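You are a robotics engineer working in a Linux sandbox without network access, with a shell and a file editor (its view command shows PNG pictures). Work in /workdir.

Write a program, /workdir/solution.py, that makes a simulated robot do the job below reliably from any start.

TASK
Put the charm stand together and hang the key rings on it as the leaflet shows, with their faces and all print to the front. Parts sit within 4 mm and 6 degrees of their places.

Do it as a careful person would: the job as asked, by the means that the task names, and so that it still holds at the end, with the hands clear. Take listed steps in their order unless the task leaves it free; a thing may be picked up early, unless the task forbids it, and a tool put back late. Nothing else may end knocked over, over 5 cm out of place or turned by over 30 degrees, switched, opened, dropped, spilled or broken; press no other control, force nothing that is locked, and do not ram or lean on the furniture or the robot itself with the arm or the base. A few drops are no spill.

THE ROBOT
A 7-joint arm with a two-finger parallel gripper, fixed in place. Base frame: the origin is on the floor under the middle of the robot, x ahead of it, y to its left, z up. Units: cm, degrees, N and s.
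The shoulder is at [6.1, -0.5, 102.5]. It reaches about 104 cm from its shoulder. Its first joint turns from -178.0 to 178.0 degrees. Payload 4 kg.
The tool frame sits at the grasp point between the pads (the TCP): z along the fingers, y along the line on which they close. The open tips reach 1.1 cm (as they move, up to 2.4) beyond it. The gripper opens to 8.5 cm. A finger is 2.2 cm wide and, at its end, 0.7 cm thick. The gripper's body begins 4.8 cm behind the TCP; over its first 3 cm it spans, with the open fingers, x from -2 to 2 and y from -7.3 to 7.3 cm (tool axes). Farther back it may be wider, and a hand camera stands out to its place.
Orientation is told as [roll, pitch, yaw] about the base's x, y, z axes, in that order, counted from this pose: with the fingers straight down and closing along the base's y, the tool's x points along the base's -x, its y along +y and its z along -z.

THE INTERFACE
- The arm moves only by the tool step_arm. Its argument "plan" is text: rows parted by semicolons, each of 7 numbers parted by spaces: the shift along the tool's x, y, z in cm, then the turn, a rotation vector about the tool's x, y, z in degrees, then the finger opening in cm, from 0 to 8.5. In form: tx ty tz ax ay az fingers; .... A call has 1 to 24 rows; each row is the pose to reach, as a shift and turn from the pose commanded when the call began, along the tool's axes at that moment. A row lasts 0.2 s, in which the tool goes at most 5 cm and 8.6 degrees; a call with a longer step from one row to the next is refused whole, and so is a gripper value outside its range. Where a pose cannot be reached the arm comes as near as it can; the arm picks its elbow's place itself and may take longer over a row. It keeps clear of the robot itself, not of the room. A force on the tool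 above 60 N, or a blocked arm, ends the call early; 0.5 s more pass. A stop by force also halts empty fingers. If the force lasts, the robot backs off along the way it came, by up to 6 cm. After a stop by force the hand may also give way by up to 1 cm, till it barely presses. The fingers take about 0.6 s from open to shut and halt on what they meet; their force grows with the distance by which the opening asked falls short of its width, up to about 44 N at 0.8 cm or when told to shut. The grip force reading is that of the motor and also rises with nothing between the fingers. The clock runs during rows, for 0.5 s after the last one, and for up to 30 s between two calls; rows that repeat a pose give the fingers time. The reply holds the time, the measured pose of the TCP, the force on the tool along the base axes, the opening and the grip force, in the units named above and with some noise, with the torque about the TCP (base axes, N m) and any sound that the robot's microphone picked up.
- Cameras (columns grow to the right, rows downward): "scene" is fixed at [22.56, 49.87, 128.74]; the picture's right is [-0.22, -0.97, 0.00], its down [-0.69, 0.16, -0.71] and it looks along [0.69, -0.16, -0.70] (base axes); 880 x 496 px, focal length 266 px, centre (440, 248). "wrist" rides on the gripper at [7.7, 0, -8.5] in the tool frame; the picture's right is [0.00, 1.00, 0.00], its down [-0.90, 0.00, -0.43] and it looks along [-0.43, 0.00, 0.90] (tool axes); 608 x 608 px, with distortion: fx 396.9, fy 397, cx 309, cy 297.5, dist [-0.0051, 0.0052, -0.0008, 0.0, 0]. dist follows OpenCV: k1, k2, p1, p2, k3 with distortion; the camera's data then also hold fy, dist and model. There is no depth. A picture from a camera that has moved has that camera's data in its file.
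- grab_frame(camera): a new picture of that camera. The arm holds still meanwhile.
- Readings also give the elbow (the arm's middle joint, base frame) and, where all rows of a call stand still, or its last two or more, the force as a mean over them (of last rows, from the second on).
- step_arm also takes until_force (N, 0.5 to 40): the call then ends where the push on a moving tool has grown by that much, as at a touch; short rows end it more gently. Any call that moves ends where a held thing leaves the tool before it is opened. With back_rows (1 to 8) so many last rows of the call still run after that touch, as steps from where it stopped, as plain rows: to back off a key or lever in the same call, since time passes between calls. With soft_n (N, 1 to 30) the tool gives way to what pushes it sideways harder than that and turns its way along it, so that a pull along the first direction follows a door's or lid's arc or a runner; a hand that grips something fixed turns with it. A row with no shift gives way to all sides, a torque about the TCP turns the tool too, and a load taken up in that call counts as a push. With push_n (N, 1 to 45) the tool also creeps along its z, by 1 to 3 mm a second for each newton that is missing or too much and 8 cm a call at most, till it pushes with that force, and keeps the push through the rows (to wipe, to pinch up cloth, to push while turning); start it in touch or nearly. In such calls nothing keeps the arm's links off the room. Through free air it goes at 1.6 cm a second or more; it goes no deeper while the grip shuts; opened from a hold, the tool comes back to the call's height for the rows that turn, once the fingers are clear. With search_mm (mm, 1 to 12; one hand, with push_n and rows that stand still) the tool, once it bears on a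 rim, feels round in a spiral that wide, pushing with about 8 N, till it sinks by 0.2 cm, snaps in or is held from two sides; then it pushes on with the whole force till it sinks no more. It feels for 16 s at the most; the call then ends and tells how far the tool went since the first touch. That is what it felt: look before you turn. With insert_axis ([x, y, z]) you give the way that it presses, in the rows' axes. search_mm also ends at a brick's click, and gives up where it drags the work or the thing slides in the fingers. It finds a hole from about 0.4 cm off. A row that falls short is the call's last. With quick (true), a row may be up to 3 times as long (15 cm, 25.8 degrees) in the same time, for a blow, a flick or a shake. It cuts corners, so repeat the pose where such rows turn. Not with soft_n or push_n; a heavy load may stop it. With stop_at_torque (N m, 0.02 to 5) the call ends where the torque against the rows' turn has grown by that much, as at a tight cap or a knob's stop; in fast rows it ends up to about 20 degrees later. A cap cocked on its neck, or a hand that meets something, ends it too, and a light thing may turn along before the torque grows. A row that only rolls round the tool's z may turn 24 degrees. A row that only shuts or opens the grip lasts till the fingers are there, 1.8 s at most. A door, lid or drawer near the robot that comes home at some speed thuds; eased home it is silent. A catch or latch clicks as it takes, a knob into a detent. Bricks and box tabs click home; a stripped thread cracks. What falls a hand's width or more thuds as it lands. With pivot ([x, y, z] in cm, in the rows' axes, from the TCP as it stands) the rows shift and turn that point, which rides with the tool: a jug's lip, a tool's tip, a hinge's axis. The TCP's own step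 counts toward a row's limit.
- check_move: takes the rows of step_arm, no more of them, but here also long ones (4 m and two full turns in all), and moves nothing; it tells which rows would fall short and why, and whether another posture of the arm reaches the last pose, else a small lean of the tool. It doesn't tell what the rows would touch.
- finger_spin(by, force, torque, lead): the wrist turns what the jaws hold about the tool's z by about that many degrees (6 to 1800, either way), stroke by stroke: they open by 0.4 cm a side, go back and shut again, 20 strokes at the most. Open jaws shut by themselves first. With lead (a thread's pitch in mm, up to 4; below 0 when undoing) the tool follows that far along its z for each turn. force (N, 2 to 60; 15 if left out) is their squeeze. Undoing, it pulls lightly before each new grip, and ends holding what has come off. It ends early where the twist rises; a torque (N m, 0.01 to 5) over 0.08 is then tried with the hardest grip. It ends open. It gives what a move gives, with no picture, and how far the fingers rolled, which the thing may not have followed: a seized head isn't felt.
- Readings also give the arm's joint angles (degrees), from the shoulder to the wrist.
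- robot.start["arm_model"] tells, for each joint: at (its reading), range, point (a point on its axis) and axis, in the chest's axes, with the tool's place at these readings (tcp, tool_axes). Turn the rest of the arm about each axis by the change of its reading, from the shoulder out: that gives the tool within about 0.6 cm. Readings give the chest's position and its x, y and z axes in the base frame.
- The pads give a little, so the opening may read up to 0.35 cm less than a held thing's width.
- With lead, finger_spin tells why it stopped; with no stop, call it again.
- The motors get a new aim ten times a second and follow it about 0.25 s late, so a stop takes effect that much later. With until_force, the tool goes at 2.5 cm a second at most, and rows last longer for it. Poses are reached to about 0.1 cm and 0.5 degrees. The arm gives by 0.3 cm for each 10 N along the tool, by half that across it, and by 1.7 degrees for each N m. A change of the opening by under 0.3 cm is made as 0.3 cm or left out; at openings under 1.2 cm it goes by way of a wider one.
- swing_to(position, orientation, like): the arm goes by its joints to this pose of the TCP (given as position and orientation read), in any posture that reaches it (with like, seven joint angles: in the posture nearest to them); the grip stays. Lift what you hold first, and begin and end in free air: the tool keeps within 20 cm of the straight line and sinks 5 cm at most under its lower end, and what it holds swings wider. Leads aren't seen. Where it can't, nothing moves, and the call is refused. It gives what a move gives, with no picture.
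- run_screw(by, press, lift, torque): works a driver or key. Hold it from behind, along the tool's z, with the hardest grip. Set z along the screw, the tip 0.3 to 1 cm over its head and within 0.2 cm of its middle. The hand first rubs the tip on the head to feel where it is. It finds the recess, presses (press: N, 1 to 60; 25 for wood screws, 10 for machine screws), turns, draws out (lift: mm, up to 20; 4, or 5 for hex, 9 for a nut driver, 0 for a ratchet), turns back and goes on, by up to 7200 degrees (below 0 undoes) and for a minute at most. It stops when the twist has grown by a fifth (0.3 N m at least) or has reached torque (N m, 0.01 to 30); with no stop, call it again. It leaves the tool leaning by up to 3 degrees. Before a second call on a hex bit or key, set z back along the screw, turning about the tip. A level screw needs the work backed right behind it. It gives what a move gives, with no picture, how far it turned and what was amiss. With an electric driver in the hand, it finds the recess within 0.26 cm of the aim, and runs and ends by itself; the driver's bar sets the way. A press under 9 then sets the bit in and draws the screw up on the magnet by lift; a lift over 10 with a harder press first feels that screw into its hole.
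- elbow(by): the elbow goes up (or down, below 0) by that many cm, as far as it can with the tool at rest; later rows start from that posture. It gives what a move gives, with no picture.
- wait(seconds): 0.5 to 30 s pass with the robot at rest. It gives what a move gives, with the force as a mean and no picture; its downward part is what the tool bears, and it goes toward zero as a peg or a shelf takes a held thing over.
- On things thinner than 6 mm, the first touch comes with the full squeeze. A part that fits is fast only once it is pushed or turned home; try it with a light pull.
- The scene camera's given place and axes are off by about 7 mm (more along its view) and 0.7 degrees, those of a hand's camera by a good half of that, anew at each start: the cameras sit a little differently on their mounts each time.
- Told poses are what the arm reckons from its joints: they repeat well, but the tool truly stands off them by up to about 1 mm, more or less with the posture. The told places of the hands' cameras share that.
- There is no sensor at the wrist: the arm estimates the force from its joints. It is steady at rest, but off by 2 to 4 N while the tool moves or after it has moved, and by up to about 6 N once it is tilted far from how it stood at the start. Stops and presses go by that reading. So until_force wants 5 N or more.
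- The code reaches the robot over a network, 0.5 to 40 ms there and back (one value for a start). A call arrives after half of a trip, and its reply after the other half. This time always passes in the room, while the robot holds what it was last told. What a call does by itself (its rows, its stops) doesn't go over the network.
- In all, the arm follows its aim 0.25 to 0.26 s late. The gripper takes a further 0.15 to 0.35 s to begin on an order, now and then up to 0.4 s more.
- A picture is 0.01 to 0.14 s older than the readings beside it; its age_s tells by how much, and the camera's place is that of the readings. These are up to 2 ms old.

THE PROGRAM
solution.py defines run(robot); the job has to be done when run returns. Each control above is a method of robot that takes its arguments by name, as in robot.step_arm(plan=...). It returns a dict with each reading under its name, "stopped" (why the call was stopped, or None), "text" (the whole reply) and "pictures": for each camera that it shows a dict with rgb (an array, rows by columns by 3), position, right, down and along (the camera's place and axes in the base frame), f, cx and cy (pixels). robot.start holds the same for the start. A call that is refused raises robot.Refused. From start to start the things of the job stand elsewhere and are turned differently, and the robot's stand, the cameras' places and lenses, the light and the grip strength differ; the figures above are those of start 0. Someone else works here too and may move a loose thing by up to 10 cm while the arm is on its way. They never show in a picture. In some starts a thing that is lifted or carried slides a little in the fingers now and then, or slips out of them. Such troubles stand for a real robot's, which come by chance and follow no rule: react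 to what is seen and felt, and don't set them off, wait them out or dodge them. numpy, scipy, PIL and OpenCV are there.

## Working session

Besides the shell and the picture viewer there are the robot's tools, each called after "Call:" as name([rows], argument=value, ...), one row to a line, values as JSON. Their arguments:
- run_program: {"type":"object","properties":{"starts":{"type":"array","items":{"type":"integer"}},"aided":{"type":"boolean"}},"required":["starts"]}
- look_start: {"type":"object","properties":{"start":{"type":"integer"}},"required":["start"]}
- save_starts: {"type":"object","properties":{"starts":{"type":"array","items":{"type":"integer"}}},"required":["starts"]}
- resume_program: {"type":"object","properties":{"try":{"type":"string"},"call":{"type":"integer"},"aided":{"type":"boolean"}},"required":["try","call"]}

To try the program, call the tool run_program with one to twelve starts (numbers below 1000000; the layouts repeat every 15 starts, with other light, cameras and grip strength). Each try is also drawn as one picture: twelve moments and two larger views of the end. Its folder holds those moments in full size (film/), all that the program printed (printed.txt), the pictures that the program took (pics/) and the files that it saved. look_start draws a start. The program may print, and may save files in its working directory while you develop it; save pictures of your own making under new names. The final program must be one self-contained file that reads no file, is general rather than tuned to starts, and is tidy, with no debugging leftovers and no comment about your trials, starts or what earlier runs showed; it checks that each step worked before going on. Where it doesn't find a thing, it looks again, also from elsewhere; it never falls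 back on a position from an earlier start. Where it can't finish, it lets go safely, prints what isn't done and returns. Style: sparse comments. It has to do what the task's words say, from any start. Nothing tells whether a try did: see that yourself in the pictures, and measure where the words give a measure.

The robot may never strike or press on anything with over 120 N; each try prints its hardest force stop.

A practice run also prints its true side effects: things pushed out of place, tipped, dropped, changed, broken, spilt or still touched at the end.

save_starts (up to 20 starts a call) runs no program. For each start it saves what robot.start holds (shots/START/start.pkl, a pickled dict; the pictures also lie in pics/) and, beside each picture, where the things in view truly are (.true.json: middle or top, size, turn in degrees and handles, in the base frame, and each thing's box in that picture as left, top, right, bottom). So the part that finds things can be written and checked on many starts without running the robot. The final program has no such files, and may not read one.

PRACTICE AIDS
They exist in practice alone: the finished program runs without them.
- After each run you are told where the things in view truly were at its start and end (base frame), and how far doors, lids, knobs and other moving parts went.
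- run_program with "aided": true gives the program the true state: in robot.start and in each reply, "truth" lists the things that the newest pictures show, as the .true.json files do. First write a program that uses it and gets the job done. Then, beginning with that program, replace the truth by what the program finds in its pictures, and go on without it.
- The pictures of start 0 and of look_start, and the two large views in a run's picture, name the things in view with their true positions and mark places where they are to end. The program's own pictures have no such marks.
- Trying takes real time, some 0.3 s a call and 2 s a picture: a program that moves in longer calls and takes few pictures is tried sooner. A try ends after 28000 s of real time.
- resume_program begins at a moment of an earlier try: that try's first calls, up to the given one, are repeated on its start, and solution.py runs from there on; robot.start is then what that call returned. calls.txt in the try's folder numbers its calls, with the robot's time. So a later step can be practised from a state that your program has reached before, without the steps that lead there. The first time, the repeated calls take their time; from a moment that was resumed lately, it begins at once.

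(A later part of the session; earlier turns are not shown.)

```bash
cd /workdir; cat dev/src/a_geom.py dev/src/b_shapes.py
```

```text
"""Builds the charm stand of the leaflet and hangs the key rings on it. Units: cm, degrees, N."""
import copy
import itertools

import cv2
import numpy as np
from scipy import fft, sparse
from scipy.sparse.csgraph import dijkstra
from scipy.spatial import ConvexHull
from scipy.spatial.transform import Rotation

X, Y, Z = np.eye(3)
TABLE = 74.0


class Trouble(Exception):
    """A step that can't be done."""


# ---------------------------------------------------------------- frames

def turn(vector):
    return cv2.Rodrigues(np.radians(np.asarray(vector, float)))[0]


def turn_of(R):
    return Rotation.from_matrix(R[:3, :3]).as_rotvec(degrees=True)


def frame(p=(0, 0, 0), R=None):
    T = np.eye(4)
    T[:3, 3] = p
    if R is not None:
        T[:3, :3] = R
    return T


def shift(x=0.0, y=0.0, z=0.0):
    return frame((x, y, z))


def flat(x, y, yaw, z=TABLE):
    return frame((x, y, z), turn(Z * yaw))


def nudge(d):
    return frame(d[:3], turn(d[3:6]))


def inv(T):
    return frame(-T[:3, :3].T @ T[:3, 3], T[:3, :3].T)


def carry(T, P):
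    return np.asarray(P, float) @ T[:3, :3].T + T[:3, 3]


def gap(A, B):
    """Shift and turn from A to B, in A's axes."""
    D = inv(A) @ B
    return np.r_[D[:3, 3], turn_of(D)]


def yaw_of(T):
    return np.degrees(np.arctan2(T[1, 0], T[0, 0]))


def wrap(a):
    return (a + 180.0) % 360.0 - 180.0


def norm(v):
    return np.linalg.norm(v, axis=-1)


def heading(a):
    return np.array([np.cos(np.radians(a)), np.sin(np.radians(a)), 0.0])


# ---------------------------------------------------------------- shapes

class Shape:
    """Edge samples for fitting to pictures, and boxes for hiding and for clearance.

    A sample has a point P, a tangent T, a darker side D if that is known, and a radius R if it is a wire's side."""

    def __init__(self, pitch=0.3, on_hand=False):
        self.pitch, self.on_hand = pitch, on_hand
        self.P, self.T, self.D = (np.zeros((0, 3)) for _ in range(3))
        self.edge, self.R = np.zeros(0, int), np.zeros(0)
        self.boxes = np.zeros((0, 2, 3))

    def samples(self, P, T, dark=0.0, radius=0.0):
        self.edge = np.r_[self.edge, np.full(len(P), self.edge[-1] + 1 if len(self.edge) else 0)]
        self.P = np.r_[self.P, P]
        self.T = np.r_[self.T, T + 0 * P]
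        self.D = np.r_[self.D, dark + 0 * P]
        self.R = np.r_[self.R, radius + 0 * P[:, 0]]
        return self

    def wire(self, radius):
        """Makes the last edge the middle of a round wire."""
        last = self.edge == self.edge[-1]
        self.R[last] = radius
        return self.samples(self.P[last], self.T[last], radius=-radius)

    def curve(self, points):
        points = np.array(points, float)
        gone = np.r_[0, np.cumsum(norm(np.diff(points, axis=0)))]
        P = np.stack([np.interp(np.arange(0, gone[-1], self.pitch), gone, c) for c in points.T], 1)
        T = np.gradient(P, axis=0)
        return self.samples(P, T / norm(T)[:, None])

    def line(self, a, b, dark=0.0):
        a, b = np.array(a, float), np.array(b, float)
        n = max(3, int(norm(b - a) / self.pitch))
        t = (np.arange(n) + 1.0) / (n + 1)
        return self.samples(a + t[:, None] * (b - a), (b - a) / norm(b - a), dark)

    def rect(self, x, y, z, dark=False):
        c = np.array([(x[0], y[0], z), (x[1], y[0], z), (x[1], y[1], z), (x[0], y[1], z)], float)
        for a, b in zip(c, np.roll(c, -1, 0)):
            self.line(a, b, np.cross(Z, b - a) / norm(b - a) * dark)
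        return self

    def circle(self, centre, r, u=X, v=Y, dark=False):
        a = np.linspace(0, 2 * np.pi, max(12, int(2 * np.pi * r / self.pitch)), endpoint=False)[:, None]
        out = np.cos(a) * u + np.sin(a) * v
        return self.samples(centre + r * out, np.cos(a) * v - np.sin(a) * u, -out * dark)

    def prism(self, outline, u, v, w, half):
        c = np.array([a * u + b * v for a, b in outline])
        for a, b in zip(c, np.roll(c, -1, 0)):
            self.line(a - w * half, a + w * half)
            if norm(b - a) > 0.28:
                self.line(a - w * half, b - w * half).line(a + w * half, b + w * half)
        return self

    def box(self, x, y, z):
        lo_hi = np.sort(np.array([x, y, z], float), axis=1).T
        self.boxes = np.r_[self.boxes, [[lo_hi.mean(0), (lo_hi[1] - lo_hi[0]) / 2]]]
        return self

    @property
    def outline(self):
        """Points all round it."""
        corners = self.boxes[:, None, 0] + self.boxes[:, None, 1] * list(itertools.product((-1, 1), repeat=3))
        return np.r_[corners.reshape(-1, 3), self.P[::6]]

    @property
    def middle(self):
        return (self.outline.min(0) + self.outline.max(0)) / 2

    def slab(self, x, y, top):
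        self.rect((-x, x), (-y, y), top).box((-x, x), (-y, y), (0, top))
        return self


def blocked(eye, P, T, boxes, grow=-0.02):
    """Which points the boxes (in frame T) hide from the eye."""
    Ti = inv(T)
    o = carry(Ti, eye)
    d = carry(Ti, P) - o
    d = np.where(np.abs(d) < 1e-9, 1e-9, d)[:, None]
    a = (boxes[:, 0] - boxes[:, 1] - grow - o) / d
    b = (boxes[:, 0] + boxes[:, 1] + grow - o) / d
    near, far = np.minimum(a, b).max(2), np.maximum(a, b).min(2)
    return ((near < far) & (near < 1) & (far > 0)).any(1)


def box_distance(P, T, boxes):
    q = np.abs(carry(inv(T), P)[..., None, :] - boxes[:, 0]) - boxes[:, 1]
    return (norm(np.maximum(q, 0)) + np.minimum(q.max(-1), 0)).min(-1)


# ---------------------------------------------------------------- the kit
# Each part has x to the right, y to the back and z up from its foot.

BASE_TOP, SLOT_X, SLOT_Y, RECESS, TAG_SLOT_Y = 2.4, 11.2, 3.0, (6.2, -5.5), -6.6
TAB, STEP_TOP, PANEL_TOP, NOTCH = 1.9, 13.1, 21.9, 1.43
NOTCHES = ((-3.0, STEP_TOP), (1.0, PANEL_TOP), (3.6, PANEL_TOP))
RAIL_TOP, HEADER_TOP, PEGS, PEG_Z = 3.2, 7.8, (-7.5, -2.5, 2.5, 7.5), 2.2
HALF = 0.45
RING_Z, RING_R, HANG = 4.55, 1.22, 0.87
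TAG_DEPTH, RECESS_DEPTH, LAP = 1.0, 0.5, 2 * NOTCH
TAG_TOP, DISH_TOP, DISH_R, HOLDER_TOP = 4.2, 2.2, 2.6, 1.5
LEAFLET_REST = frame(Z * (TABLE + 0.55), turn(X * -30))
RACK_SLOTS = [(x, y) for y in (-3.0, 3.0) for x in (-9.3, -3.1, 3.1, 9.3)]


def notch(middle, rim, floor):
    side = [(0.65, rim), (0.48, rim + 0.17 * np.sign(floor - rim)), (0.48, floor)]
    return [(middle - d, z) for d, z in side] + [(middle + d, z) for d, z in side[::-1]]


def base_shape():
    s = Shape().slab(13.5, 8.5, BASE_TOP)
    for side in (-1, 1):
        s.rect(side * SLOT_X + np.array([-0.48, 0.48]), (SLOT_Y - 3.52, SLOT_Y + 3.52), BASE_TOP, dark=True)
        s.circle((side * RECESS[0], RECESS[1], BASE_TOP), 2.15, dark=True)
    return s.rect((-2.55, 2.55), (TAG_SLOT_Y - 0.18, TAG_SLOT_Y + 0.18), BASE_TOP, dark=True)


def panel_shape():
    low, mid, high = (notch(y, top, top - NOTCH) for y, top in NOTCHES)
    outline = [(-5.2, TAB), (-5.2, STEP_TOP), *low, (-0.8, STEP_TOP), (-0.8, PANEL_TOP), *mid, *high,
               (5.2, PANEL_TOP), (5.2, TAB)]
    s = Shape(0.25).prism(outline, Y, Z, X, HALF)
    for (y0, z0), (y1, z1) in zip(outline, outline[1:]):
        if y0 != y1:
            s.box((-HALF, HALF), (y0, y1), (TAB, min(z0, z1)))
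    return s.box((-HALF, HALF), (-3.5, 3.5), (0, TAB + 1))


def board_shape(top):
    outline = [(-13, 0), *notch(-SLOT_X, 0, NOTCH), *notch(SLOT_X, 0, NOTCH), (13, 0)]
    s = Shape(0.25).prism(outline + [(13, top), (-13, top)], X, Z, Y, HALF)
    for (x0, z0), (x1, z1) in zip(outline, outline[1:]):
        if x0 != x1:
            s.box((x0, x1), (-HALF, HALF), (max(z0, z1), top))
    return s


def rail_shape():
    s = board_shape(RAIL_TOP)
    for x in PEGS:
        for r, y0, y1 in ((0.225, -0.5, -2.6), (0.4, -2.65, -3.15)):
            s.line((x, y0, PEG_Z), (x, y1, PEG_Z)).wire(r)
            s.box((x - 0.8 * r, x + 0.8 * r), (y0, y1), (PEG_Z - 0.8 * r, PEG_Z + 0.8 * r))
    return s


def rack_shape():
    s = Shape().slab(12.5, 4.5, HOLDER_TOP)
    for x, y in RACK_SLOTS:
        s.rect((x - 2.1, x + 2.1), (y - 0.51, y + 0.51), HOLDER_TOP, dark=True)
    return s


def tag_shape():
    s = Shape(0.2).prism([(-2.5, 0), (2.5, 0), (2.5, TAG_TOP), (-2.5, TAG_TOP)], X, Z, Y, 0.15)
    return s.box((-2.5, 2.5), (-0.15, 0.15), (0, TAG_TOP))


def dish_shape():
    s = Shape(0.25).circle(Z * DISH_TOP, DISH_R).circle(Z * DISH_TOP, 2.27)
    for x, y in ((2.6, 1.0), (2.3, 1.8), (1.8, 2.3), (1.0, 2.6)):
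        s.box((-x, x), (-y, y), (0, DISH_TOP - 0.05))
    return s


def charm_shape(ear):
    s = Shape(0.15).circle(Z * RING_Z, RING_R, X, Z).wire(0.09)
    half = [(0, 0), (0.8, 0.03), (1.3, 0.16), (1.68, 0.42), (1.87, 0.8), (1.92, 1.4), *ear, (0.8, 2.78), (0.2, 2.83)]
    for side in (-1, 1):
        for y in (-0.38, 0.38):
            s.curve([(side * x, y, z) for x, z in half])
        s.line((side * ear[1][0], -0.38, ear[1][1]), (side * ear[1][0], 0.38, ear[1][1]))
        s.circle((side * 1.45, -0.39, 2.68), 0.21, X, Z).circle((side * 0.82, -0.39, 1.8), 0.16, X, Z, dark=True)
    s.circle((0, -0.39, 1.0), 0.52, 1.18 * X, Z)
    for x, z in ((1.0, (0.05, 2.78)), (1.5, (0.3, 2.78)), (1.85, (0.8, 2.7))):
        s.box((-x, x), (-0.39, 0.39), z)
    return s


def leaflet_shape():
    s = Shape(0.6).line((-21, 0, 0), (21, 0, 0))
    for x in (-21, 21):
        s.line((x, 0, 0), (x, 0, 20))
    for z in (0.9, 13.9):
        s.line((-20.1, 0, z), (20.1, 0, z))
    return s.box((-21, 21), (0.05, 12), (0, 29.7))


def group(members):
    """One shape made of several (shape, frame), all squarely set to it."""
    s = Shape()
    for shape, T in members:
        for e in np.unique(shape.edge):
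            i = shape.edge == e
            s.samples(carry(T, shape.P[i]), shape.T[i] @ T[:3, :3].T, shape.D[i] @ T[:3, :3].T, shape.R[i])
        s.boxes = np.r_[s.boxes, np.stack([carry(T, shape.boxes[:, 0]), shape.boxes[:, 1] @ np.abs(T[:3, :3].T)], 1)]
    return s


BASE, PANEL, RAIL, HEADER, RACK = base_shape(), panel_shape(), rail_shape(), board_shape(HEADER_TOP), rack_shape()
TAG, DISH, LEAFLET = tag_shape(), dish_shape(), leaflet_shape()
CAT = charm_shape([(1.9, 2.1), (1.83, 2.9), (1.68, 3.42)])
BEAR = charm_shape([(1.87, 2.2), (2.0, 2.65), (1.9, 2.98), (1.6, 3.18), (1.25, 3.16), (1.0, 2.98)])
PANEL_BLOCK, TAG_BLOCK = Shape().slab(6.5, 5.0, 2.4), Shape(0.2).slab(3.5, 1.8, HOLDER_TOP)
BOARD_BLOCK = Shape().box((-3.5, 3.5), (-8, 8), (0, 1.6))
POT = Shape(0.25).circle(Z * 3.1, 1.7).box((-1.7, 1.7), (-1.0, 1.0), (0, 3.05)).box((-1.0, 1.0), (-1.7, 1.7), (0, 3.05))
PANEL_SEATS = [shift(-3.8, 0, 0.5), shift(3.8, 0, 0.5)]
BOARD_SEATS = [shift(0, y, 0.5) for y in (-6.0, 0.0, 6.0)]
TAG_SEAT = shift(z=0.4)

# Where the leaflet puts the parts, in the base's frame.
PANEL_PLACES = [shift(side * SLOT_X, SLOT_Y, BASE_TOP - TAB) for side in (-1, 1)]
BOARD_PLACES = [shift(0, SLOT_Y + y, BASE_TOP - TAB + top - LAP) for y, top in NOTCHES]
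DISH_PLACES = {'pink': shift(-RECESS[0], RECESS[1], BASE_TOP - RECESS_DEPTH),
               'green': shift(RECESS[0], RECESS[1], BASE_TOP - RECESS_DEPTH)}
TAG_PLACE = shift(0, TAG_SLOT_Y, BASE_TOP - TAG_DEPTH)
CHARM_PLACES = [(colour, rail @ shift(x, -1.7, PEG_Z - HANG - RING_Z))
                for rail, row in zip(BOARD_PLACES, (('orange', 'green') * 2, ('blue', 'yellow') * 2))
                for x, colour in zip(PEGS, row)]


# ---------------------------------------------------------------- the hand

PIXEL_ORIGIN = -0.5


def tip_reach(width):
    """How far the finger tips stand beyond the TCP."""
    return np.sqrt(5.75 ** 2 - (width / 2 - 0.57) ** 2) - 3.3


def finger_balls(width):
    h, e = width / 2, tip_reach(width)
    a = 0.8 * (1 - width / 8.5)
    inner, outer = (h + 0.75, e - 4.45), (h + 2.45, e - 5.1)
    knuckle = (3.06 + 3.15 * np.cos(a) + 0.38 * np.sin(a), -8.35 + 3.15 * np.sin(a) - 0.38 * np.cos(a))
    rods = [((h + 0.36, e - 0.36), (h + 0.7, e - 3.4), 0.36, 0.7, 1.1, 6), (inner, outer, 0.7, 0.6, 1.5, 3),
            ((1.32, -7.75), inner, 0.65, 0.65, 2.0, 6), (outer, knuckle, 0.6, 0.75, 2.0, 6),
            (knuckle, (3.06, -8.35), 0.75, 0.9, 1.5, 3)]
    balls = []
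    for p, q, r0, r1, half, count in rods:
        for t in np.linspace(0, 1, count):
            (y, z), r = np.add(p, t * np.subtract(q, p)), r0 + t * (r1 - r0)
            balls += [(x, side * y, z, r) for x in (r - half, 0, half - r) for side in (-1, 1)]
    return np.array(balls)


def body_balls():
    balls = [(0, y, -6.6, 1.9) for y in (-1.5, 0, 1.5)]
    balls += [(x, y, -5.3, 0.55) for x in (-1.2, 1.2) for y in np.linspace(-1.6, 1.6, 5)]
    balls += [(0, 0, -z, 3.9) for z in np.arange(10.5, 32, 2.5)]
    balls += [(2.6 * np.cos(a), 2.6 * np.sin(a), -9.2, 1.3) for a in np.arange(0, 6.2, np.pi / 4)]
    balls += [(8.2, 0, -9.6, 2.0), (6.0, 0, -11.0, 1.0)]
    balls += [(-4.9, y, z, 1.4) for y in (-0.7, 0.7) for z in (-9.1, -10.8)]
    balls += [(5.7, y, -15.2, 1.8) for y in (-3.4, -1.1, 1.1, 3.4)]
    return np.array(balls)


BODY_BALLS, PAD_BALLS = body_balls(), 36


def hand_balls(width):
    """The hand as spheres (x, y, z, radius) in the tool's frame."""
    return np.r_[finger_balls(width), BODY_BALLS]


def hand_depth(view):
    """For each pixel, how far off the hand is there."""
    depth = np.full(view.rgb.shape[:2], 1e4, np.float32)
    balls = hand_balls(view.width)
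    balls = balls[(balls[:, 2] > -10) & (balls[:, 0] < 5)]
    Q = carry(inv(view.cam) @ view.tool, balls[:, :3])
    for q, uv, r in sorted(zip(Q, view.pixels(Q), balls[:, 3]), key=lambda ball: ball[2] - ball[0][2]):
        if q[2] > 2:
            cv2.circle(depth, (int(uv[0]), int(uv[1])), int((r + 0.2) * view.f[0] / q[2]), q[2] - r - 0.5, -1)
    return depth


def pad_shape(width):
    s = Shape(0.15, on_hand=True)
    e = tip_reach(width)
    for y in (-width / 2, width / 2):
        s.line((0.9, y, e - 0.02), (-0.7, y, e - 0.02), -Z).line((-1.05, y, e - 0.4), (-1.05, y, e - 3.5), X)
    return s
```

```bash
cd /workdir; cat dev/src/c_view.py dev/src/c2_find.py
```

```text
# ---------------------------------------------------------------- pictures

DOWNWARD = np.diag([-1.0, 1.0, -1.0])


def tool_frame(reading):
    R = Rotation.from_euler('xyz', reading['orientation'], degrees=True).as_matrix()
    return frame(reading['position'], R @ DOWNWARD)


class View:
    """A picture with its camera. `mount` is the camera's true frame within its told one."""

    def __init__(self, pic, tool, width, mount=None):
        u, _, vt = np.linalg.svd(np.array([pic['right'], pic['down'], pic['along']], float).T)
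        self.told = frame(pic['position'], u @ vt)
        self.tool, self.width = tool, width
        self.f = np.array([pic['f'], pic.get('fy', pic['f'])])
        self.centre = np.array([pic['cx'], pic['cy']])
        self.dist = np.asarray(pic.get('dist', np.zeros(5)), float)
        self.rgb = np.ascontiguousarray(pic['rgb'][..., :3])
        self.smooth = cv2.GaussianBlur(self.rgb.astype(np.float32), (0, 0), 0.6)
        self.size = np.array(self.rgb.shape[1::-1])
        self.cast = np.ones(3, np.float32)
        self.remount(np.eye(4) if mount is None else mount)

    def remount(self, mount):
        self.mount = mount
        self.hand = hand_depth(self)

    def unmasked(self):
        """The picture for looking at what is between the pads, which they don't hide."""
        view = copy.copy(self)
        view.hand = np.full_like(self.hand, 1e4)
        return view

    @property
    def cam(self):
        return self.told @ self.mount

    @property
    def eye(self):
        return self.cam[:3, 3]

    def pixels(self, Q):
        """Pixels of points given in the camera's frame."""
        z = np.maximum(Q[..., 2], 1e-3)
        x, y = np.clip(Q[..., 0] / z, -3, 3), np.clip(Q[..., 1] / z, -3, 3)
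        k1, k2, p1, p2, k3 = self.dist[:5]
        r = np.minimum(x * x + y * y, 2.0)
        g = 1 + r * (k1 + r * (k2 + r * k3))
        uv = np.stack([x * g + 2 * p1 * x * y + p2 * (r + 2 * x * x),
                       y * g + p1 * (r + 2 * y * y) + 2 * p2 * x * y], -1)
        return uv * self.f + self.centre + PIXEL_ORIGIN

    def project(self, P):
        return self.pixels(carry(inv(self.cam), P))

    def rays(self, uv):
        uv = np.asarray(uv, float)
        Q = np.concatenate([(uv - self.centre) / self.f, np.ones(uv.shape[:-1] + (1,))], -1)
        for _ in range(2):
            Q[..., :2] += (uv - self.pixels(Q)) / self.f
        return Q @ self.cam[:3, :3].T

    def on_level(self, uv, z):
        d = self.rays(uv)
        return self.eye + d * (z - self.eye[2]) / np.minimum(d[..., 2:], -1e-3)

    def open_at(self, uv, depth=1e3):
        """Which pixels lie in the picture and, at that depth, are not behind the hand."""
        inside = ((uv > 3) & (uv < self.size - 4)).all(-1)
        ij = np.clip(np.rint(uv), 0, self.size - 1).astype(int)
        return inside & (self.hand[ij[..., 1], ij[..., 0]] > depth)

    def sample(self, uv, image=None):
        image = self.smooth if image is None else image
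        grid = uv.reshape(uv.shape[0], -1, 2).astype(np.float32)
        out = cv2.remap(image, grid[..., 0], grid[..., 1], cv2.INTER_LINEAR, borderMode=cv2.BORDER_REPLICATE)
        return out.reshape(uv.shape[:-1] + image.shape[2:])


def in_sight(view, shape, T, others):
    """The visible edge samples: their indices, pixels, directions, spacings in pixels and depths."""
    P = carry(T, shape.P)
    uv = view.project(P)
    along = view.project(P + 0.05 * shape.T @ T[:3, :3].T) - uv
    step = norm(along) / 0.05 * shape.pitch
    depth = (P - view.eye) @ view.cam[:3, 2]
    ok = (view.open_at(uv, depth) | shape.on_hand) & (step > 0.4) & (depth > 1)
    for U, boxes in [(T, shape.boxes), *others]:
        if len(boxes) and ok.any():
            ok[ok] = ~blocked(view.eye, P[ok], U, boxes)
    t = along[ok] / norm(along[ok])[:, None]
    return np.flatnonzero(ok), uv[ok], t, step[ok], depth[ok]


def sweep(view, shape, T, moves, others=()):
    """How well the shape lies on the picture's edges after each of the moves, from 0 to 1."""
    i, _, t, step, depth = in_sight(view, shape, T, others)
    if not len(i):
        return np.zeros(len(moves))
    n = t[:, ::-1] * (-1, 1)
    uv = view.project(np.einsum('mab,nb->mna', moves[:, :3, :3], carry(T, shape.P[i])) + moves[:, None, :3, 3])
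    uv += n * (shape.R[i] * view.f[0] / depth)[:, None]
    a, b = (np.log(view.sample(uv + 2 * side * n) + 20) for side in (-1, 1))
    contrast = np.abs(a - b).max(2) * view.open_at(uv, depth)
    weight = np.minimum(step / 2.5, 1) / np.maximum(np.bincount(shape.edge[i])[shape.edge[i]], 3) ** 0.75
    return (contrast / (contrast + 0.12)) @ weight / weight.sum()


def find_edges(view, shape, T, reach, others=()):
    """Looks across each visible edge sample for the picture's edge.

    Gives the samples' indices, the pixels found, the normals, and how plainly each was and could be seen."""
    i, uv, t, step, depth = in_sight(view, shape, T, others)
    if not len(i):
        return i, np.zeros((0, 2)), np.zeros((0, 2)), np.zeros(0), np.zeros(0)
    n = t[:, ::-1] * (-1, 1)
    dark = np.sign(((view.project(carry(T, shape.P[i] + 0.05 * shape.D[i])) - uv) * n).sum(1))
    flank = n * (shape.R[i] * view.f[0] / depth)[:, None]
    uv = uv + flank
    s = np.arange(-reach - 2, reach + 2.01, 0.5)
    grid = uv[:, None, None] + s[:, None, None] * n[:, None, None] + np.array([-1.0, 0, 1])[:, None] * t[:, None, None]
    colour = view.sample(grid).mean(2)
    slope = (colour[:, 2:] - colour[:, :-2]) / (40 + colour[:, 1:-1].mean(2, keepdims=True)) * 100
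    light = slope.mean(2)
    strength = np.sqrt(light ** 2 + 4 * ((slope - light[..., None]) ** 2).mean(2))
    strength[light * dark[:, None] > 0] = 0
    s = s[2:-2]
    a, b, c = strength[:, :-2], strength[:, 1:-1], strength[:, 2:]
    score = np.where((b >= a) & (b > c) & (b > 2.0), np.sqrt(b) / (1 + (s / (0.6 * reach)) ** 2), 0)
    k, row = score.argmax(1), np.arange(len(i))
    a, b, c = a[row, k], b[row, k], c[row, k]
    found = uv + n * (s[k] + 0.25 * (a - c) / np.minimum(a - 2 * b + c, -1e-6))[:, None]
    weight = (score[row, k] > 0) * (view.open_at(found, depth) | shape.on_hand) * np.minimum(b / 6, 1)

    # Parallel edges of the shape that nearly coincide in the picture can't be told apart.
    d = uv[:, None] - uv[None]
    across, lengthwise = np.abs((d * n[:, None]).sum(2)), np.abs((d * t[:, None]).sum(2))
    twin = (across < 2.5) & (lengthwise < step[:, None]) & (np.abs(t @ t.T) > 0.9)
    twin &= shape.edge[i][:, None] != shape.edge[i]
    worth = np.minimum(step / 2.5, 1) * np.where(twin.any(1), 0.15, 1.0)
    return i, found - flank, n, weight * worth, worth


class Fit:
    """Fits parameters x so that shapes lie on the edges of pictures.

    `scene(x)` lists (view, shape, the shape's frame, the camera's frame, others that hide it).
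    `spread` is how far each parameter is expected to lie from zero."""

    def __init__(self, scene, spread, reaches=(6, 4, 2.5, 2), start=None):
        spread = np.asarray(spread, float)
        self.x = np.zeros(len(spread)) if start is None else np.array(start, float)
        for reach in reaches:
            self.matches = [find_edges(v, s, v.cam @ inv(cam) @ T, reach, others)
                            for v, s, T, cam, others in scene(self.x)]
            weight = np.concatenate([m[3] for m in self.matches])
            r = self.misses(scene, self.x)
            J = np.stack([(self.misses(scene, self.x + 1e-3 * e) - r) * 1e3 for e in np.eye(len(spread))], 1)
            d = np.zeros(len(spread))
            for soft in np.geomspace(0.8, 0.22, 6) * reach:
                w = weight / (1 + ((r + J @ d) / soft) ** 2) ** 2
                H = J.T @ (J * w[:, None]) + np.diag(1 / spread ** 2)
                d = -np.linalg.solve(H, J.T @ (w * r) + (self.x / spread ** 2))
            self.x = self.x + d
        self.doubt = np.sqrt(np.diag(np.linalg.inv(H)))

        # The share of the visible edges that were found in place; a long edge counts little more than a short one.
        worth, slack = [], []
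        for (v, s, T, cam, _), (i, *_, plain) in zip(scene(self.x), self.matches):
            worth.append(plain / np.sqrt(np.maximum(np.bincount(s.edge[i], plain)[s.edge[i]], 3)))
            slack.append(np.clip(0.06 * v.f[0] / norm(carry(T, s.P[i]) - cam[:3, 3]), 1, 2.5))
        worth = np.concatenate(worth)
        worth, miss = worth * (weight > 0) / (worth.sum() + 0.1), np.abs(r + J @ d) / np.concatenate(slack)
        self.seen, self.share, self.snugness = len(miss), worth @ (miss < 1), worth @ (1 / (1 + 4 * miss ** 2))

    def misses(self, scene, x):
        return np.concatenate([((v.pixels(carry(inv(cam) @ T, s.P[i])) - found) * n).sum(1)
                               for (v, s, T, cam, _), (i, found, n, *_) in zip(scene(x), self.matches)])


# ---------------------------------------------------------------- finding things

HUES = {'orange': (8, 32), 'yellow': (36, 62), 'green': (95, 158), 'teal': (158, 190), 'blue': (198, 235),
        'pink': (318, 353), 'red': (340, 368)}


def settle(views, shape, T, spread=(1, 1, 0.1, 0.01, 0.01, 4), reaches=(9, 6, 4, 2.5, 2.5), others=(), axes=None):
    """The frame near T in which the shape fits the pictures best, and that fit.

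    `spread` counts along and about `axes`, by default the room's at T's origin."""
    axes = frame(T[:3, 3]) if axes is None else axes
    within = inv(axes) @ T
    fit = Fit(lambda x: [(v, shape, axes @ nudge(x) @ within, v.cam, others) for v in views], spread, reaches)
    return axes @ nudge(fit.x) @ within, fit


def steps_grid(**spans):
    """All steps with these shifts (x, y, z) and turns (a, b, c)."""
    return np.array(list(itertools.product(*[spans.get(name, [0.0]) for name in 'xyzabc'])))


def hunt(views, shape, T, spread, steps, others=(), axes=None, enough=1.0):
    """Like `settle`, but also from the most promising of the steps along and about the axes."""
    axes = frame(T[:3, 3]) if axes is None else axes
    found = [settle(views, shape, T, spread, (6, 4, 2.5, 2.5), others, axes)]
    if found[0][1].share >= enough:
        return found[0]
    moves = np.tile(np.eye(4), (len(steps), 1, 1))
    moves[:, :3, :3], moves[:, :3, 3] = Rotation.from_rotvec(steps[:, 3:], degrees=True).as_matrix(), steps[:, :3]
    moves = axes @ moves @ inv(axes)
    score = np.concatenate([sum(sweep(v, shape, T, part, others) for v in views)
                            for part in np.array_split(moves, len(moves) // 800 + 1)])
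    for _ in range(min(10, len(steps))):
        k = score.argmax()
        score[norm((steps - steps[k]) / (0.25, 0.25, 0.25, 2, 2, 2)) < 1] = 0
        found.append(settle(views, shape, moves[k] @ T, spread, (6, 4, 2.5, 2.5), others, moves[k] @ axes))

    def worth(U, fit):
        toll = np.abs(gap(axes, U @ inv(T) @ axes)) @ (0.06, 0.06, 0.025, 0.006, 0.006, 0.006)
        return fit.snugness * (fit.seen > 0.4 * found[0][1].seen) - toll

    return max(found, key=lambda f: worth(*f))


def tinted(view, colour, least=0.4):
    """Where the picture has that strong colour."""
    h, s, v = cv2.split(cv2.cvtColor(view.smooth / 255 / view.cast, cv2.COLOR_RGB2HSV))
    lo, hi = HUES[colour]
    return (((h - lo) % 360 <= hi - lo) & (s > least) & (v > 0.08)).astype(np.float32)


class Plan:
    """Level maps of what pictures show, as seen from above."""

    def __init__(self, views, middle=(56, 18), radius=64, cell=0.3):
        self.views, self.cell = views, cell
        self.size = cv2.getOptimalDFTSize(int(2 * radius / cell))
        self.corner = np.array(middle[:2]) - cell * self.size / 2
        self.grid = self.corner + cell * np.moveaxis(np.mgrid[:self.size, :self.size], 0, -1)
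        self.spectra = {}

    def mean(self, z, layer):
        """The mean over the pictures of `layer(view, pixels)` at that height."""
        total, count = 0, 0
        for v in self.views:
            uv = v.project(np.dstack([self.grid, np.full(self.grid.shape[:2], z)]))
            seen = cv2.erode(v.open_at(uv).astype(np.uint8), np.ones((3, 3)))
            total, count = total + layer(v, uv) * seen, count + seen
        return total / np.maximum(count, 1)

    @staticmethod
    def grain(view, uv):
        """Edges as complex numbers: twice their normal's angle, with a length from 0 to 1."""
        c = np.log(view.sample(uv) + 12)
        c = 2.5 * c - 1.5 * c.mean(2, keepdims=True)
        g = (cv2.Scharr(c, -1, 0, 1) + 1j * cv2.Scharr(c, -1, 1, 0)) / 32
        return (g * g).mean(2) / ((np.abs(g) ** 2).mean(2) + 0.06 ** 2)

    def spectrum(self, z):
        if z not in self.spectra:
            self.spectra[z] = fft.fft2(self.mean(z, self.grain).astype(np.complex64))
        return self.spectra[z]

    def peaks(self, score, count, apart=2.0):
        score, out = score.copy(), []
        for _ in range(count):
            i = np.unravel_index(score.argmax(), score.shape)
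            out.append((score[i], self.grid[i]))
            cv2.circle(score, (int(i[1]), int(i[0])), int(apart / self.cell), -9, -1)
        return out

    def guesses(self, shape, rest, yaws, count, where=1.0):
        """Likely frames of a shape that stands as in `rest`, but shifted and turned, by its upper edges."""
        P, T = carry(rest, shape.P), shape.T @ rest[:3, :3].T
        top = (np.abs(T[:, 2]) < 0.1) & ~blocked(rest[:3, 3] + 1e4 * Z, P + 0.1 * Z, rest, shape.boxes, 0.02)
        P, T = P[top], T[top]
        spot = (P[:, 0] - rest[0, 3] + 1j * (P[:, 1] - rest[1, 3])) / self.cell
        sense = -(T[:, 0] + 1j * T[:, 1]) ** 2
        weight = 1 - 0.5 * (sense * sense.mean().conj()).real
        levels = np.round(P[:, 2] / 0.3) * 0.3
        found = []
        for yaw in yaws:
            spin, total = np.exp(1j * np.radians(yaw)), 0
            for z in np.unique(levels):
                at, kernel = spot[levels == z] * spin, np.zeros((self.size, self.size), np.complex64)
                np.add.at(kernel, (np.rint(at.real).astype(int), np.rint(at.imag).astype(int)),
                          (weight * sense)[levels == z] * spin ** 2)
                total = total + self.spectrum(z) * fft.fft2(kernel).conj()
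            score = fft.ifft2(total).real / weight.sum() * where
            found += [(s, frame((*xy, rest[2, 3]), turn(Z * yaw) @ rest[:3, :3])) for s, xy in self.peaks(score, 3)]
        kept = []
        for s, T in sorted(found, key=lambda f: -f[0]):
            if len(kept) < count and all(norm(gap(T, U)[:3]) > 2 or norm(gap(T, U)[3:]) > 12 for U in kept):
                kept.append(T)
        return kept


def best_fit(views, shape, guesses, least, others=()):
    """The frame that fits best among those near the guesses, or None."""
    fits = [settle(views, shape, T, reaches=(6, 4, 2.5), others=others) for T in guesses]
    fits = [(fit.share, T) for T, fit in fits if fit.seen > 0.2 * len(shape.P) and fit.share > least]
    return settle(views, shape, max(fits, key=lambda f: f[0])[1], others=others)[0] if fits else None


def both_ways(frames):
    return [T @ frame(R=turn(Z * a)) for T in frames for a in (0, 180)]


def lens_shift(views, pads, lens):
    """The shift of the camera from `lens` (its frame on the tool) that puts the pads on their edges."""
    light = [cv2.GaussianBlur(np.log(v.smooth.mean(2) + 20), (0, 0), 1.5) for v in views]
    slope = np.mean([np.clip(np.stack(np.gradient(m)[::-1], -1), -0.08, 0.08) for m in light], 0)
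    span = np.arange(-1.4, 1.41, 0.07)
    shifts = np.stack(np.meshgrid(span, span, 1.3 * span[::2]), -1).reshape(-1, 1, 3)
    view, Q = views[0], carry(inv(lens), pads.P)
    along = view.pixels(carry(inv(lens), pads.P + 0.05 * pads.T)) - view.pixels(Q)
    n = along[:, ::-1] * (-1, 1) / norm(along)[:, None]
    n *= -np.sign(((view.pixels(carry(inv(lens), pads.P + 0.05 * pads.D)) - view.pixels(Q)) * n).sum(1))[:, None]
    uv = view.pixels(Q - shifts).transpose(1, 0, 2)
    score = np.concatenate([(view.sample(part, slope) * n[:, None]).sum(2) for part in np.array_split(uv, 4, 1)], 1)
    return shifts[sum(score[pads.edge == e].mean(0) for e in np.unique(pads.edge)).argmax(), 0]


def calibrate(views):
    """Finds how the camera truly sits from the base and the open finger pads.

    Gives the camera's frame within its told one and, unless the base isn't seen, within the true tool frame."""
    pads = pad_shape(views[0].width)
    lens = LENS @ nudge(np.mean([gap(LENS, inv(v.tool) @ v.told) for v in views], 0))

    def scene(base, x):
        T = base @ nudge([x[9], x[10], x[11], 0, 0, x[12]])
        return [item for v in views for item in ((v, pads, v.told @ inv(lens) @ frame(x[6:9]), v.told @ nudge(x), ()),
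                                                 (v, BASE, T, v.told @ nudge(x), ()))]

    start = np.r_[lens_shift(views, pads, lens), np.zeros(10)]
    for v in views:
        v.remount(nudge(start))
    spread = [0.6] * 3 + [0.5] * 3 + [0.02] * 3 + [1, 1, 0.1, 2]
    fits = [Fit(lambda x: scene(T, x), spread, (10, 8, 6, 4, 2.5, 2), start)
            for T in both_ways(Plan(views).guesses(BASE, flat(0, 0, 0), range(0, 180, 2), 2))]
    fit = max(fits, key=lambda f: f.share)
    if fit.share < 0.65:
        return np.eye(4), None
    for v in views:
        v.remount(nudge(fit.x))
    return nudge(fit.x), frame(-fit.x[6:9]) @ lens @ nudge(fit.x)
```

```bash
cd /workdir; cat dev/src/d_arm.py dev/src/e_world.py dev/src/e2_ways.py
```

```text
# ---------------------------------------------------------------- the arm

SHOULDER = np.array([6.0, 0.0, 102.5])
WRIST_BACK, UPPER_ARM, FOREARM = 31.0, 42.08, 31.43
REACH = (24.8, 72.0)
LENS = frame((7.7, 0, -8.45), np.array([[0, -0.9027, -0.4303], [1, 0, 0], [0, -0.4303, 0.9027]]))


def aim(p, azimuth, tilt):
    """Tool frame at p: fingers leaning by `tilt` from straight down towards `azimuth`, camera uppermost."""
    return frame(p, turn(Z * azimuth) @ turn(Y * (180 - tilt)) @ np.diag([-1.0, -1.0, 1.0]))


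def aim_eye(eye, azimuth, tilt):
    T = aim((0, 0, 0), azimuth, tilt)
    return frame(eye - carry(T, LENS[:3, 3])) @ T


def bearing(p):
    return np.degrees(np.arctan2(p[1] - SHOULDER[1], p[0] - SHOULDER[0]))


def reach_margin(T):
    """By how much (cm) the arm, elbow up, can take that tool frame; below 0 if it can't."""
    wrist = T[:3, 3] - WRIST_BACK * T[:3, 2] - SHOULDER
    d = norm(wrist)
    way = wrist / d
    up = Z - way * way[2]
    a = np.arccos(np.clip((d * d + FOREARM ** 2 - UPPER_ARM ** 2) / (2 * d * FOREARM), -1, 1))
    bend = np.degrees(np.arccos(np.clip((way * np.cos(a) - up / norm(up) * np.sin(a)) @ T[:3, 2], -1, 1)))
    return min(REACH[1] - d, d - REACH[0], (112 - bend) / 3)


def between(A, B, t):
    return A @ nudge(gap(A, B) * t)


class Chain:
    """The arm's joints, to foresee the postures that a path leads to."""

    def __init__(self, start):
        model = start['arm_model']
        chest = frame(start['chest position'], np.array(start['chest axes']).T)
        self.at, self.range = np.array(model['at']), np.array(model['range'])
        self.points, self.axes = carry(chest, model['point']), np.array(model['axis']) @ chest[:3, :3].T
        self.tool = chest @ frame(model['tcp'], np.array(model['tool_axes']).T)

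    def pose(self, q):
        G, points, axes = np.eye(4), [], []
        for p, axis, angle in zip(self.points, self.axes, q - self.at):
            points.append(carry(G, p))
            axes.append(G[:3, :3] @ axis)
            R = turn(axis * angle)
            G = G @ frame(p - R @ p, R)
        return G @ self.tool, np.array(points), np.array(axes)

    def follow(self, q, poses):
        """Joint angles and points at each pose, as the joints move the least."""
        angles, joints = [], []
        for goal in poses:
            T, points, axes = self.pose(q)
            J = np.r_[np.cross(axes, T[:3, 3] - points).T / 100, axes.T]
            error = np.r_[(goal[:3, 3] - T[:3, 3]) / 100, np.radians(turn_of(goal[:3, :3] @ T[:3, :3].T))]
            q = q + np.degrees(J.T @ np.linalg.solve(J @ J.T + 1e-4 * np.eye(6), error))
            angles.append(q)
            joints.append(points)
        return np.array(angles), np.array(joints)

    def postures(self, T):
        """Joint angles for T, with the elbow up or some way to either side and the wrist bent either way."""
        found = []
        for side in (0, 0.6, -0.6, 1, -1, 1.3, -1.3):
            q = np.array([bearing(T[:3, 3]) + 60 * side, 40 * abs(side), 70 * side, 95, -40 * side, 60, 10 * side])
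            found.append(self.follow(q, [between(self.pose(q)[0], T, min(t, 1)) for t in np.arange(0.1, 1.4, 0.1)])[0][-1])
        return [wrap(q) for q in found] + [wrap(q * (1, 1, 1, 1, 1, -1, 1) + (0, 0, 0, 0, 180, 0, 180)) for q in found]


class Arm:
    """Moves and pictures. `T` is where the tool truly is by the camera's reckoning, `span` the width of its load."""

    def __init__(self, robot):
        self.robot, self.chain = robot, Chain(robot.start)
        self.parent, self.root, self.seat = None, self, np.eye(4)
        self.mount, self.lens, self.bias, self.cast = np.eye(4), None, np.eye(4), np.ones(3, np.float32)
        self.note(robot.start)
        self.grip, self.span = min(self.width, 8.5), 0

    def note(self, reading):
        self.told = tool_frame(reading)
        self.aimed = self.told
        self.width = reading['width']
        self.force = np.array(reading['ft_force'], float)
        self.q, self.text = np.array(reading['joint angles'], float), reading['text']
        return reading

    @property
    def T(self):
        return self.told @ self.bias

    def rows(self, poses, free=True, **options):
        """Rows count from the pose last aimed at; in free air that reckoning is drawn towards the readings."""
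        plan = '; '.join(' '.join('%.3f' % v for v in (*gap(self.aimed @ self.bias, T), self.grip)) for T in poses)
        reading = self.note(self.robot.step_arm(plan=plan, **options))
        if self.width < self.span - 0.5:
            raise Trouble('the load slipped out of the fingers')
        aimed = poses[-1] @ inv(self.bias)
        d = gap(aimed, self.told)
        if not (reading['stopped'] or 'push_n' in options or 'out of reach' in self.text):
            resting = free and len(poses) > 2 and np.allclose(poses[-1], poses[-3])
            self.aimed = between(aimed, self.told, resting * (0.3 if norm(d[:3]) < 0.15 and norm(d[3:]) < 0.55 else 0.9))
        return reading

    def trace(self, waypoints, step, angle):
        """Rows along the waypoints, starting and ending gently."""
        points = [self.aimed @ self.bias, *waypoints]
        gaps = [gap(A, B) for A, B in zip(points, points[1:])]
        ends = np.r_[0, np.cumsum([max(norm(d[:3]) / step, norm(d[3:]) / angle, 1e-6) for d in gaps])]
        pace = np.ones(1)
        while pace.sum() < ends[-1]:
            i = np.arange(len(pace) + 1)
            pace = np.minimum(1.0, 0.4 * (1 + np.minimum(i, i[::-1])))
        out = []
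        for s in np.cumsum(pace) / pace.sum() * ends[-1]:
            k = min(np.searchsorted(ends, s, 'right'), len(gaps)) - 1
            out.append(points[k] @ nudge(gaps[k] * (s - ends[k]) / (ends[k + 1] - ends[k])))
        return out

    def move(self, *waypoints, step=4.0, angle=7.0, rest=2, free=True, **options):
        """True if the move ran to its end."""
        poses = self.trace(waypoints, step, angle)
        poses += poses[-1:] * rest
        while poses:
            count = len(poses) if len(poses) <= 22 else min(22, len(poses) - 4)
            part, poses = poses[:count], poses[count:]
            d = gap(self.aimed @ self.bias, part[0])
            if norm(d[:3]) > 4.9 or norm(d[3:]) > 8.5:
                part.insert(0, part[0] @ nudge(gap(part[0], self.aimed @ self.bias) / 2))
            if self.rows(part, free, **options)['stopped'] or norm(gap(self.T, part[-1])[:3]) > 2.5:
                return False
        return True

    def fingers(self, opening):
        self.grip = opening
        self.rows([self.aimed @ self.bias] * 3, free=False)

    def swing(self, T, posture):
        """False if the arm finds no way there."""
        orientation = Rotation.from_matrix(T[:3, :3] @ DOWNWARD).as_euler('xyz', degrees=True).tolist()
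        try:
            self.note(self.robot.swing_to(position=T[:3, 3].tolist(), orientation=orientation, like=posture.tolist()))
        except self.robot.Refused:
            return False
        return True

    def picture(self):
        view = View(self.robot.grab_frame(camera='wrist')['pictures']['wrist'], self.told, self.width, self.mount)
        view.cast = self.cast
        if self.lens is not None:
            view.tool = view.cam @ inv(self.lens)
            view.remount(self.mount)
            self.bias = inv(self.told) @ view.tool
        return view


# ---------------------------------------------------------------- the table and what is on it

def misfit(shape, A, B):
    """Shift of the shape's middle and its turn from frame A to frame B."""
    d = gap(A @ frame(shape.middle), B @ frame(shape.middle))
    return d * (1, 1, 1, 1, 1, shape is not DISH)


class Thing:
    """A shape whose frame is kept relative to what carries it; `place` is where on the base it has been set."""

    def __init__(self, name, shape, local=None, parent=None, colour=None):
        self.name, self.shape, self.local, self.parent, self.colour = name, shape, local, parent, colour
        self.place, self.lost = None, False

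    @property
    def hung(self):
        return self.shape in (CAT, BEAR) and self.place is not None

    @property
    def T(self):
        return self.local if self.parent is None else self.parent.T @ self.local

    @property
    def root(self):
        return self if self.parent is None else self.parent.root

    @property
    def known(self):
        return self.root.T is not None

    @property
    def seat(self):
        """Its frame within its root's."""
        return np.eye(4) if self.parent is None else self.parent.seat @ self.local

    def seated(self, slack=0.4):
        d = misfit(self.shape, self.place, self.local)
        return max(norm(d[:2]), d[2], norm(d[3:]) / 13) < slack

    def put(self, T, parent=None):
        self.parent, self.local = parent, T if parent is None else inv(parent.T) @ T


class World:
    def __init__(self):
        self.things = []

    def add(self, *args, **options):
        self.things.append(Thing(*args, **options))
        return self.things[-1]

    def family(self, root):
        return [t for t in self.things if t.root is root]

    def whole(self, root):
        """The shape of a thing with all that it carries and that can't swing."""
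        return group([(t.shape, t.seat) for t in self.family(root) if not t.hung])

    def solids(self, without=()):
        return [(t.T, t.shape.boxes) for t in self.things if t not in without and t.known]


def distances(solids, P, r):
    """How far spheres are from the solids and the table, up to 4 cm."""
    least = np.minimum(P[..., 2] - r - TABLE, 4.0)
    for T, boxes in solids:
        lo, hi = (boxes[:, 0] - boxes[:, 1]).min(0), (boxes[:, 0] + boxes[:, 1]).max(0)
        near = norm(P - carry(T, (lo + hi) / 2)) - r - norm(hi - lo) / 2 < least
        if near.any():
            least[near] = np.minimum(least[near], box_distance(P[near], T, boxes) - (r + 0 * least)[near])
    return least


def clearance(solids, balls, poses):
    """For each pose, the least distance of the spheres, given in the tool's frame."""
    return distances(solids, np.array([carry(T, balls[:, :3]) for T in poses]), balls[:, 3]).min(1)


def path_poses(waypoints, step=1.0):
    poses = [waypoints[0]]
    for A, B in zip(waypoints, waypoints[1:]):
        d = gap(A, B)
        count = int(np.ceil((norm(d[:3]) + 0.25 * norm(d[3:])) / step + 1e-6))
        poses += [A @ nudge(d * (i + 1) / count) for i in range(count)]
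    return poses


def raised(T, z):
    """T lifted to that height, and drawn in if the arm's reach asks for it."""
    T = shift(z=max(0, z - T[2, 3])) @ T
    for _ in range(30):
        wrist = T[:3, 3] - WRIST_BACK * T[:3, 2] - SHOULDER
        if norm(wrist) < REACH[1]:
            break
        T = frame(-heading(bearing(wrist + SHOULDER))) @ T
    return T


def span(poses):
    """The way gone at each pose, a degree counting as a quarter of a centimetre."""
    steps = [gap(A, B) for A, B in zip(poses, poses[1:])]
    return np.cumsum([0] + [norm(d[:3]) + 0.25 * norm(d[3:]) for d in steps])


def route(solids, balls, start, goal, margin=2.5):
    """Waypoints from start to goal that keep clear and within reach."""
    options = [[goal]]
    for out, back in itertools.product((0, 7), repeat=2):
        first, last = start @ shift(z=-out), goal @ shift(z=-back)
        for z in np.arange(min(first[2, 3], last[2, 3]), 124, 4):
            A, B = raised(first, z), raised(last, z)
            middle = between(A, B, 0.5)
            outward = heading(bearing(middle[:3, 3]))
            options += [[first, A, frame(outward * d) @ middle, B, last, goal] for d in (0, -7, 7, -14)]
    ends = 0.8 * clearance(solids, balls, [start, goal]) - 0.05
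    reach = min(0, reach_margin(start), reach_margin(goal)) - 0.3
    best = -np.inf, None
    for waypoints in sorted(options, key=lambda option: span([start, *option])[-1]):
        if min(map(reach_margin, path_poses([start, *waypoints], 6))) < reach:
            continue
        poses = path_poses([start, *waypoints], 2)
        gone = span(poses)
        need = np.minimum(margin, np.minimum(ends[0] + 0.15 * gone, ends[1] + 0.15 * (gone[-1] - gone)))
        spare = (clearance(solids, balls, poses) - need).min()
        if spare >= 0:
            return waypoints
        best = max(best, (spare, waypoints), key=lambda b: b[0])
    if best[0] < -1.2:
        raise Trouble('there is no clear way for the arm')
    return best[1]


# ---------------------------------------------------------------- ways to take and set a part

STANDOFF = 7.0
LOOSE = 1.5
FORK = 1.3
RING_PUSH = aim((0, -0.09, RING_Z + 0.7), 90, 60) @ shift(x=-1.05, z=-tip_reach(FORK))


def pinch(point, azimuth, tilt, width, inset):
    """Tool frame whose pads, at that opening, meet `point` at `inset` behind their tips."""
    return aim(point, azimuth, tilt) @ shift(z=inset - tip_reach(width))


def low_pinch(floor, azimuth, tilt, width, inset):
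    """A pinch on the z axis whose lowest corner is at `floor`."""
    height = floor + inset * np.cos(np.radians(tilt)) + 0.95 * np.sin(np.radians(tilt))
    return pinch(Z * height, azimuth, tilt, width, inset)


class Way:
    """A grasp, in the part's frame, and the part's frames within the base's on its way in.

    The hand comes from `standoff` and closes at `take`, which differs from the grasp where the reach is short.
    Where the part catches, it is rocked by the `sways`."""

    def __init__(self, grasp, width, play, path, cost, sways=(), standoff=None, askew=0):
        self.grasp, self.width, self.opening, self.path, self.cost = grasp, width, width + play, path, cost
        self.sways, self.release = sways, width + (0.9 if len(sways) else 0.35)
        self.doubt = 1.15 if sways is BOARD_SWAYS else 0.35
        self.take = grasp @ frame(R=turn(X * askew))
        self.standoff = self.take @ shift(z=-STANDOFF) if standoff is None else standoff

    def taking(self, start):
        standoff, take = start @ self.standoff, start @ self.take
        return [standoff, between(standoff, take, 0.5), take, shift(z=3.5) @ take]

    def setting(self, base):
        placed = [base @ T @ self.grasp for T in self.path]
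        return placed + [placed[-1] @ shift(z=-STANDOFF)]

    def merit(self, shape, start, base, solids):
        """Above 0 if the hand can do it; grows with the room and the reach that are left."""
        taking, setting = self.taking(start), self.setting(base)
        reach = min(map(reach_margin, taking + setting))
        own = (box_distance(carry(self.grasp, BODY_BALLS[:, :3]), np.eye(4), shape.boxes) - BODY_BALLS[:, 3]).min()
        if reach < 0 or own < 0.3:
            return min(reach, own - 0.3) - 0.3
        wide = hand_balls(self.opening)
        margin = min(1.5, reach, clearance(solids, wide[PAD_BALLS:], taking).min(),
                     clearance(solids, wide[:PAD_BALLS], taking).min() * 8 + 1,
                     clearance(solids, hand_balls(self.width + 0.4)[PAD_BALLS:], setting).min())
        return margin if margin < 0 else margin / (1 + self.cost)


def figure_eight(along, across, rounds):
    """Rockings of growing width."""
    phase = np.linspace(0, 2 * np.pi, 23)[:, None]
    return [width * (np.sin(phase) * along + np.sin(2 * phase) * across) for width in 0.17 * np.arange(1, rounds + 1)]


PANEL_SWAYS = figure_eight((1, 0, 0, 0, 0, 0), (0, 0.3, 0, 0, 0, 0), 2)
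BOARD_SWAYS = figure_eight((1, 0, 0, 0, 0, 0), (0, 0, 0, 0, 0, 4), 6)
SMALL_SWAYS = figure_eight((0, 1, 0, 0, 0, 0), (0.7, 0, 0, 0, 0, 0), 3)


def from_above(grasp, seat, depth):
    hover = shift(z=depth + LOOSE) @ seat
    return [hover @ frame(-4 * grasp[:3, 2]), hover, shift(z=depth + 0.3) @ seat, seat]


def heel_first(grasp, seat):
    """The tab's far corner dips into the slot and slides to its end; then the panel comes upright."""
    steps = [(-0.4, TAB + 0.3, 6), (-0.4, TAB - 0.45, 6), (0.12, TAB - 0.45, 6), (0.06, TAB - 0.55, 0)]
    tipped = [seat @ frame((0, 3.5 + y, z), turn(X * -tip)) @ shift(y=-3.5) for y, z, tip in steps]
    return from_above(grasp, seat, TAB)[:2] + tipped + [seat]


def onto_peg(seat, lean):
    """The ring passes the peg's head on its axis, and then sinks onto it; it leans about where it will bear."""
    steps = [(-5.5, 0.2, HANG + 1.0), (-2.4, 0.2, HANG), (-0.45, 0.15, HANG), (-0.45, 0.05, 0.05)]
    bearing_z = RING_Z + RING_R
    return [seat @ frame((x, y, bearing_z + z), turn(X * lean)) @ shift(z=-bearing_z) for y, x, z in steps]


def edge_on(tilt):
    """A cost for grasps in which the camera sees little of a flat part's faces."""
    return max(0, 1 - abs(tilt - 37) / 19)


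def ways(shape, seat):
    if shape is PANEL:
        for (tilt, height), askew in itertools.product(((50, 7.5), (60, 8.5), (40, 10.5)), (0, -2, 2, -4, 4, -6, 6, -8, 8)):
            grasp = pinch((0, -3.0, height), 90, tilt, 2 * HALF, 1.3)
            yield Way(grasp, 2 * HALF, 2.0, heel_first(grasp, seat), abs(tilt - 50) / 40 + askew ** 2, PANEL_SWAYS, None, askew)
    elif shape is RAIL or shape is HEADER:
        for azimuth, tilt in itertools.product((0, 180), (10, 18, 26, 34, 42, 50)):
            grasp = low_pinch(1.35 if shape is RAIL else HEADER_TOP - 3.0, azimuth, tilt, 2 * HALF, 1.0)
            yield Way(grasp, 2 * HALF, 1.2, from_above(grasp, seat, LAP), abs(tilt - 28) / 40, BOARD_SWAYS)
    elif shape is TAG:
        for tilt in (56, 50, 22, 40):
            grasp = low_pinch(2.1, 90, tilt, 5.0, 1.0)
            yield Way(grasp, 5.0, 1.4, from_above(grasp, seat, TAG_DEPTH), edge_on(tilt), SMALL_SWAYS)
    elif shape is DISH:
        for tilt, azimuth, spin in itertools.product((25, 35, 45, 55, 65), range(-75, 91, 15), range(30, 121, 15)):
            grasp = low_pinch(RECESS_DEPTH + 0.3, azimuth, tilt, 2 * DISH_R, 0.7)
            path = from_above(grasp, seat @ frame(R=turn(Z * (spin - azimuth))), RECESS_DEPTH)
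            yield Way(grasp, 2 * DISH_R, 1.6, path, abs(tilt - 33) / 40 + abs(spin - 80) / 100 + abs(azimuth - 10) / 300, SMALL_SWAYS)
    else:
        for tilt, hanging in itertools.product((56, 50, 45, 28, 24, 20, 17, 14, 11, 8), (42, 36, 30)):
            width, floor = (3.77, 1.3) if shape is CAT else (4.03, 1.4)
            grasp, lean = shift(y=-0.25) @ low_pinch(floor, 90, tilt, width, 0.6), max(0, hanging - tilt)
            yield Way(grasp, width, 1.0, onto_peg(seat, lean), lean / 30 + edge_on(tilt), (), shift(z=6) @ grasp)
```

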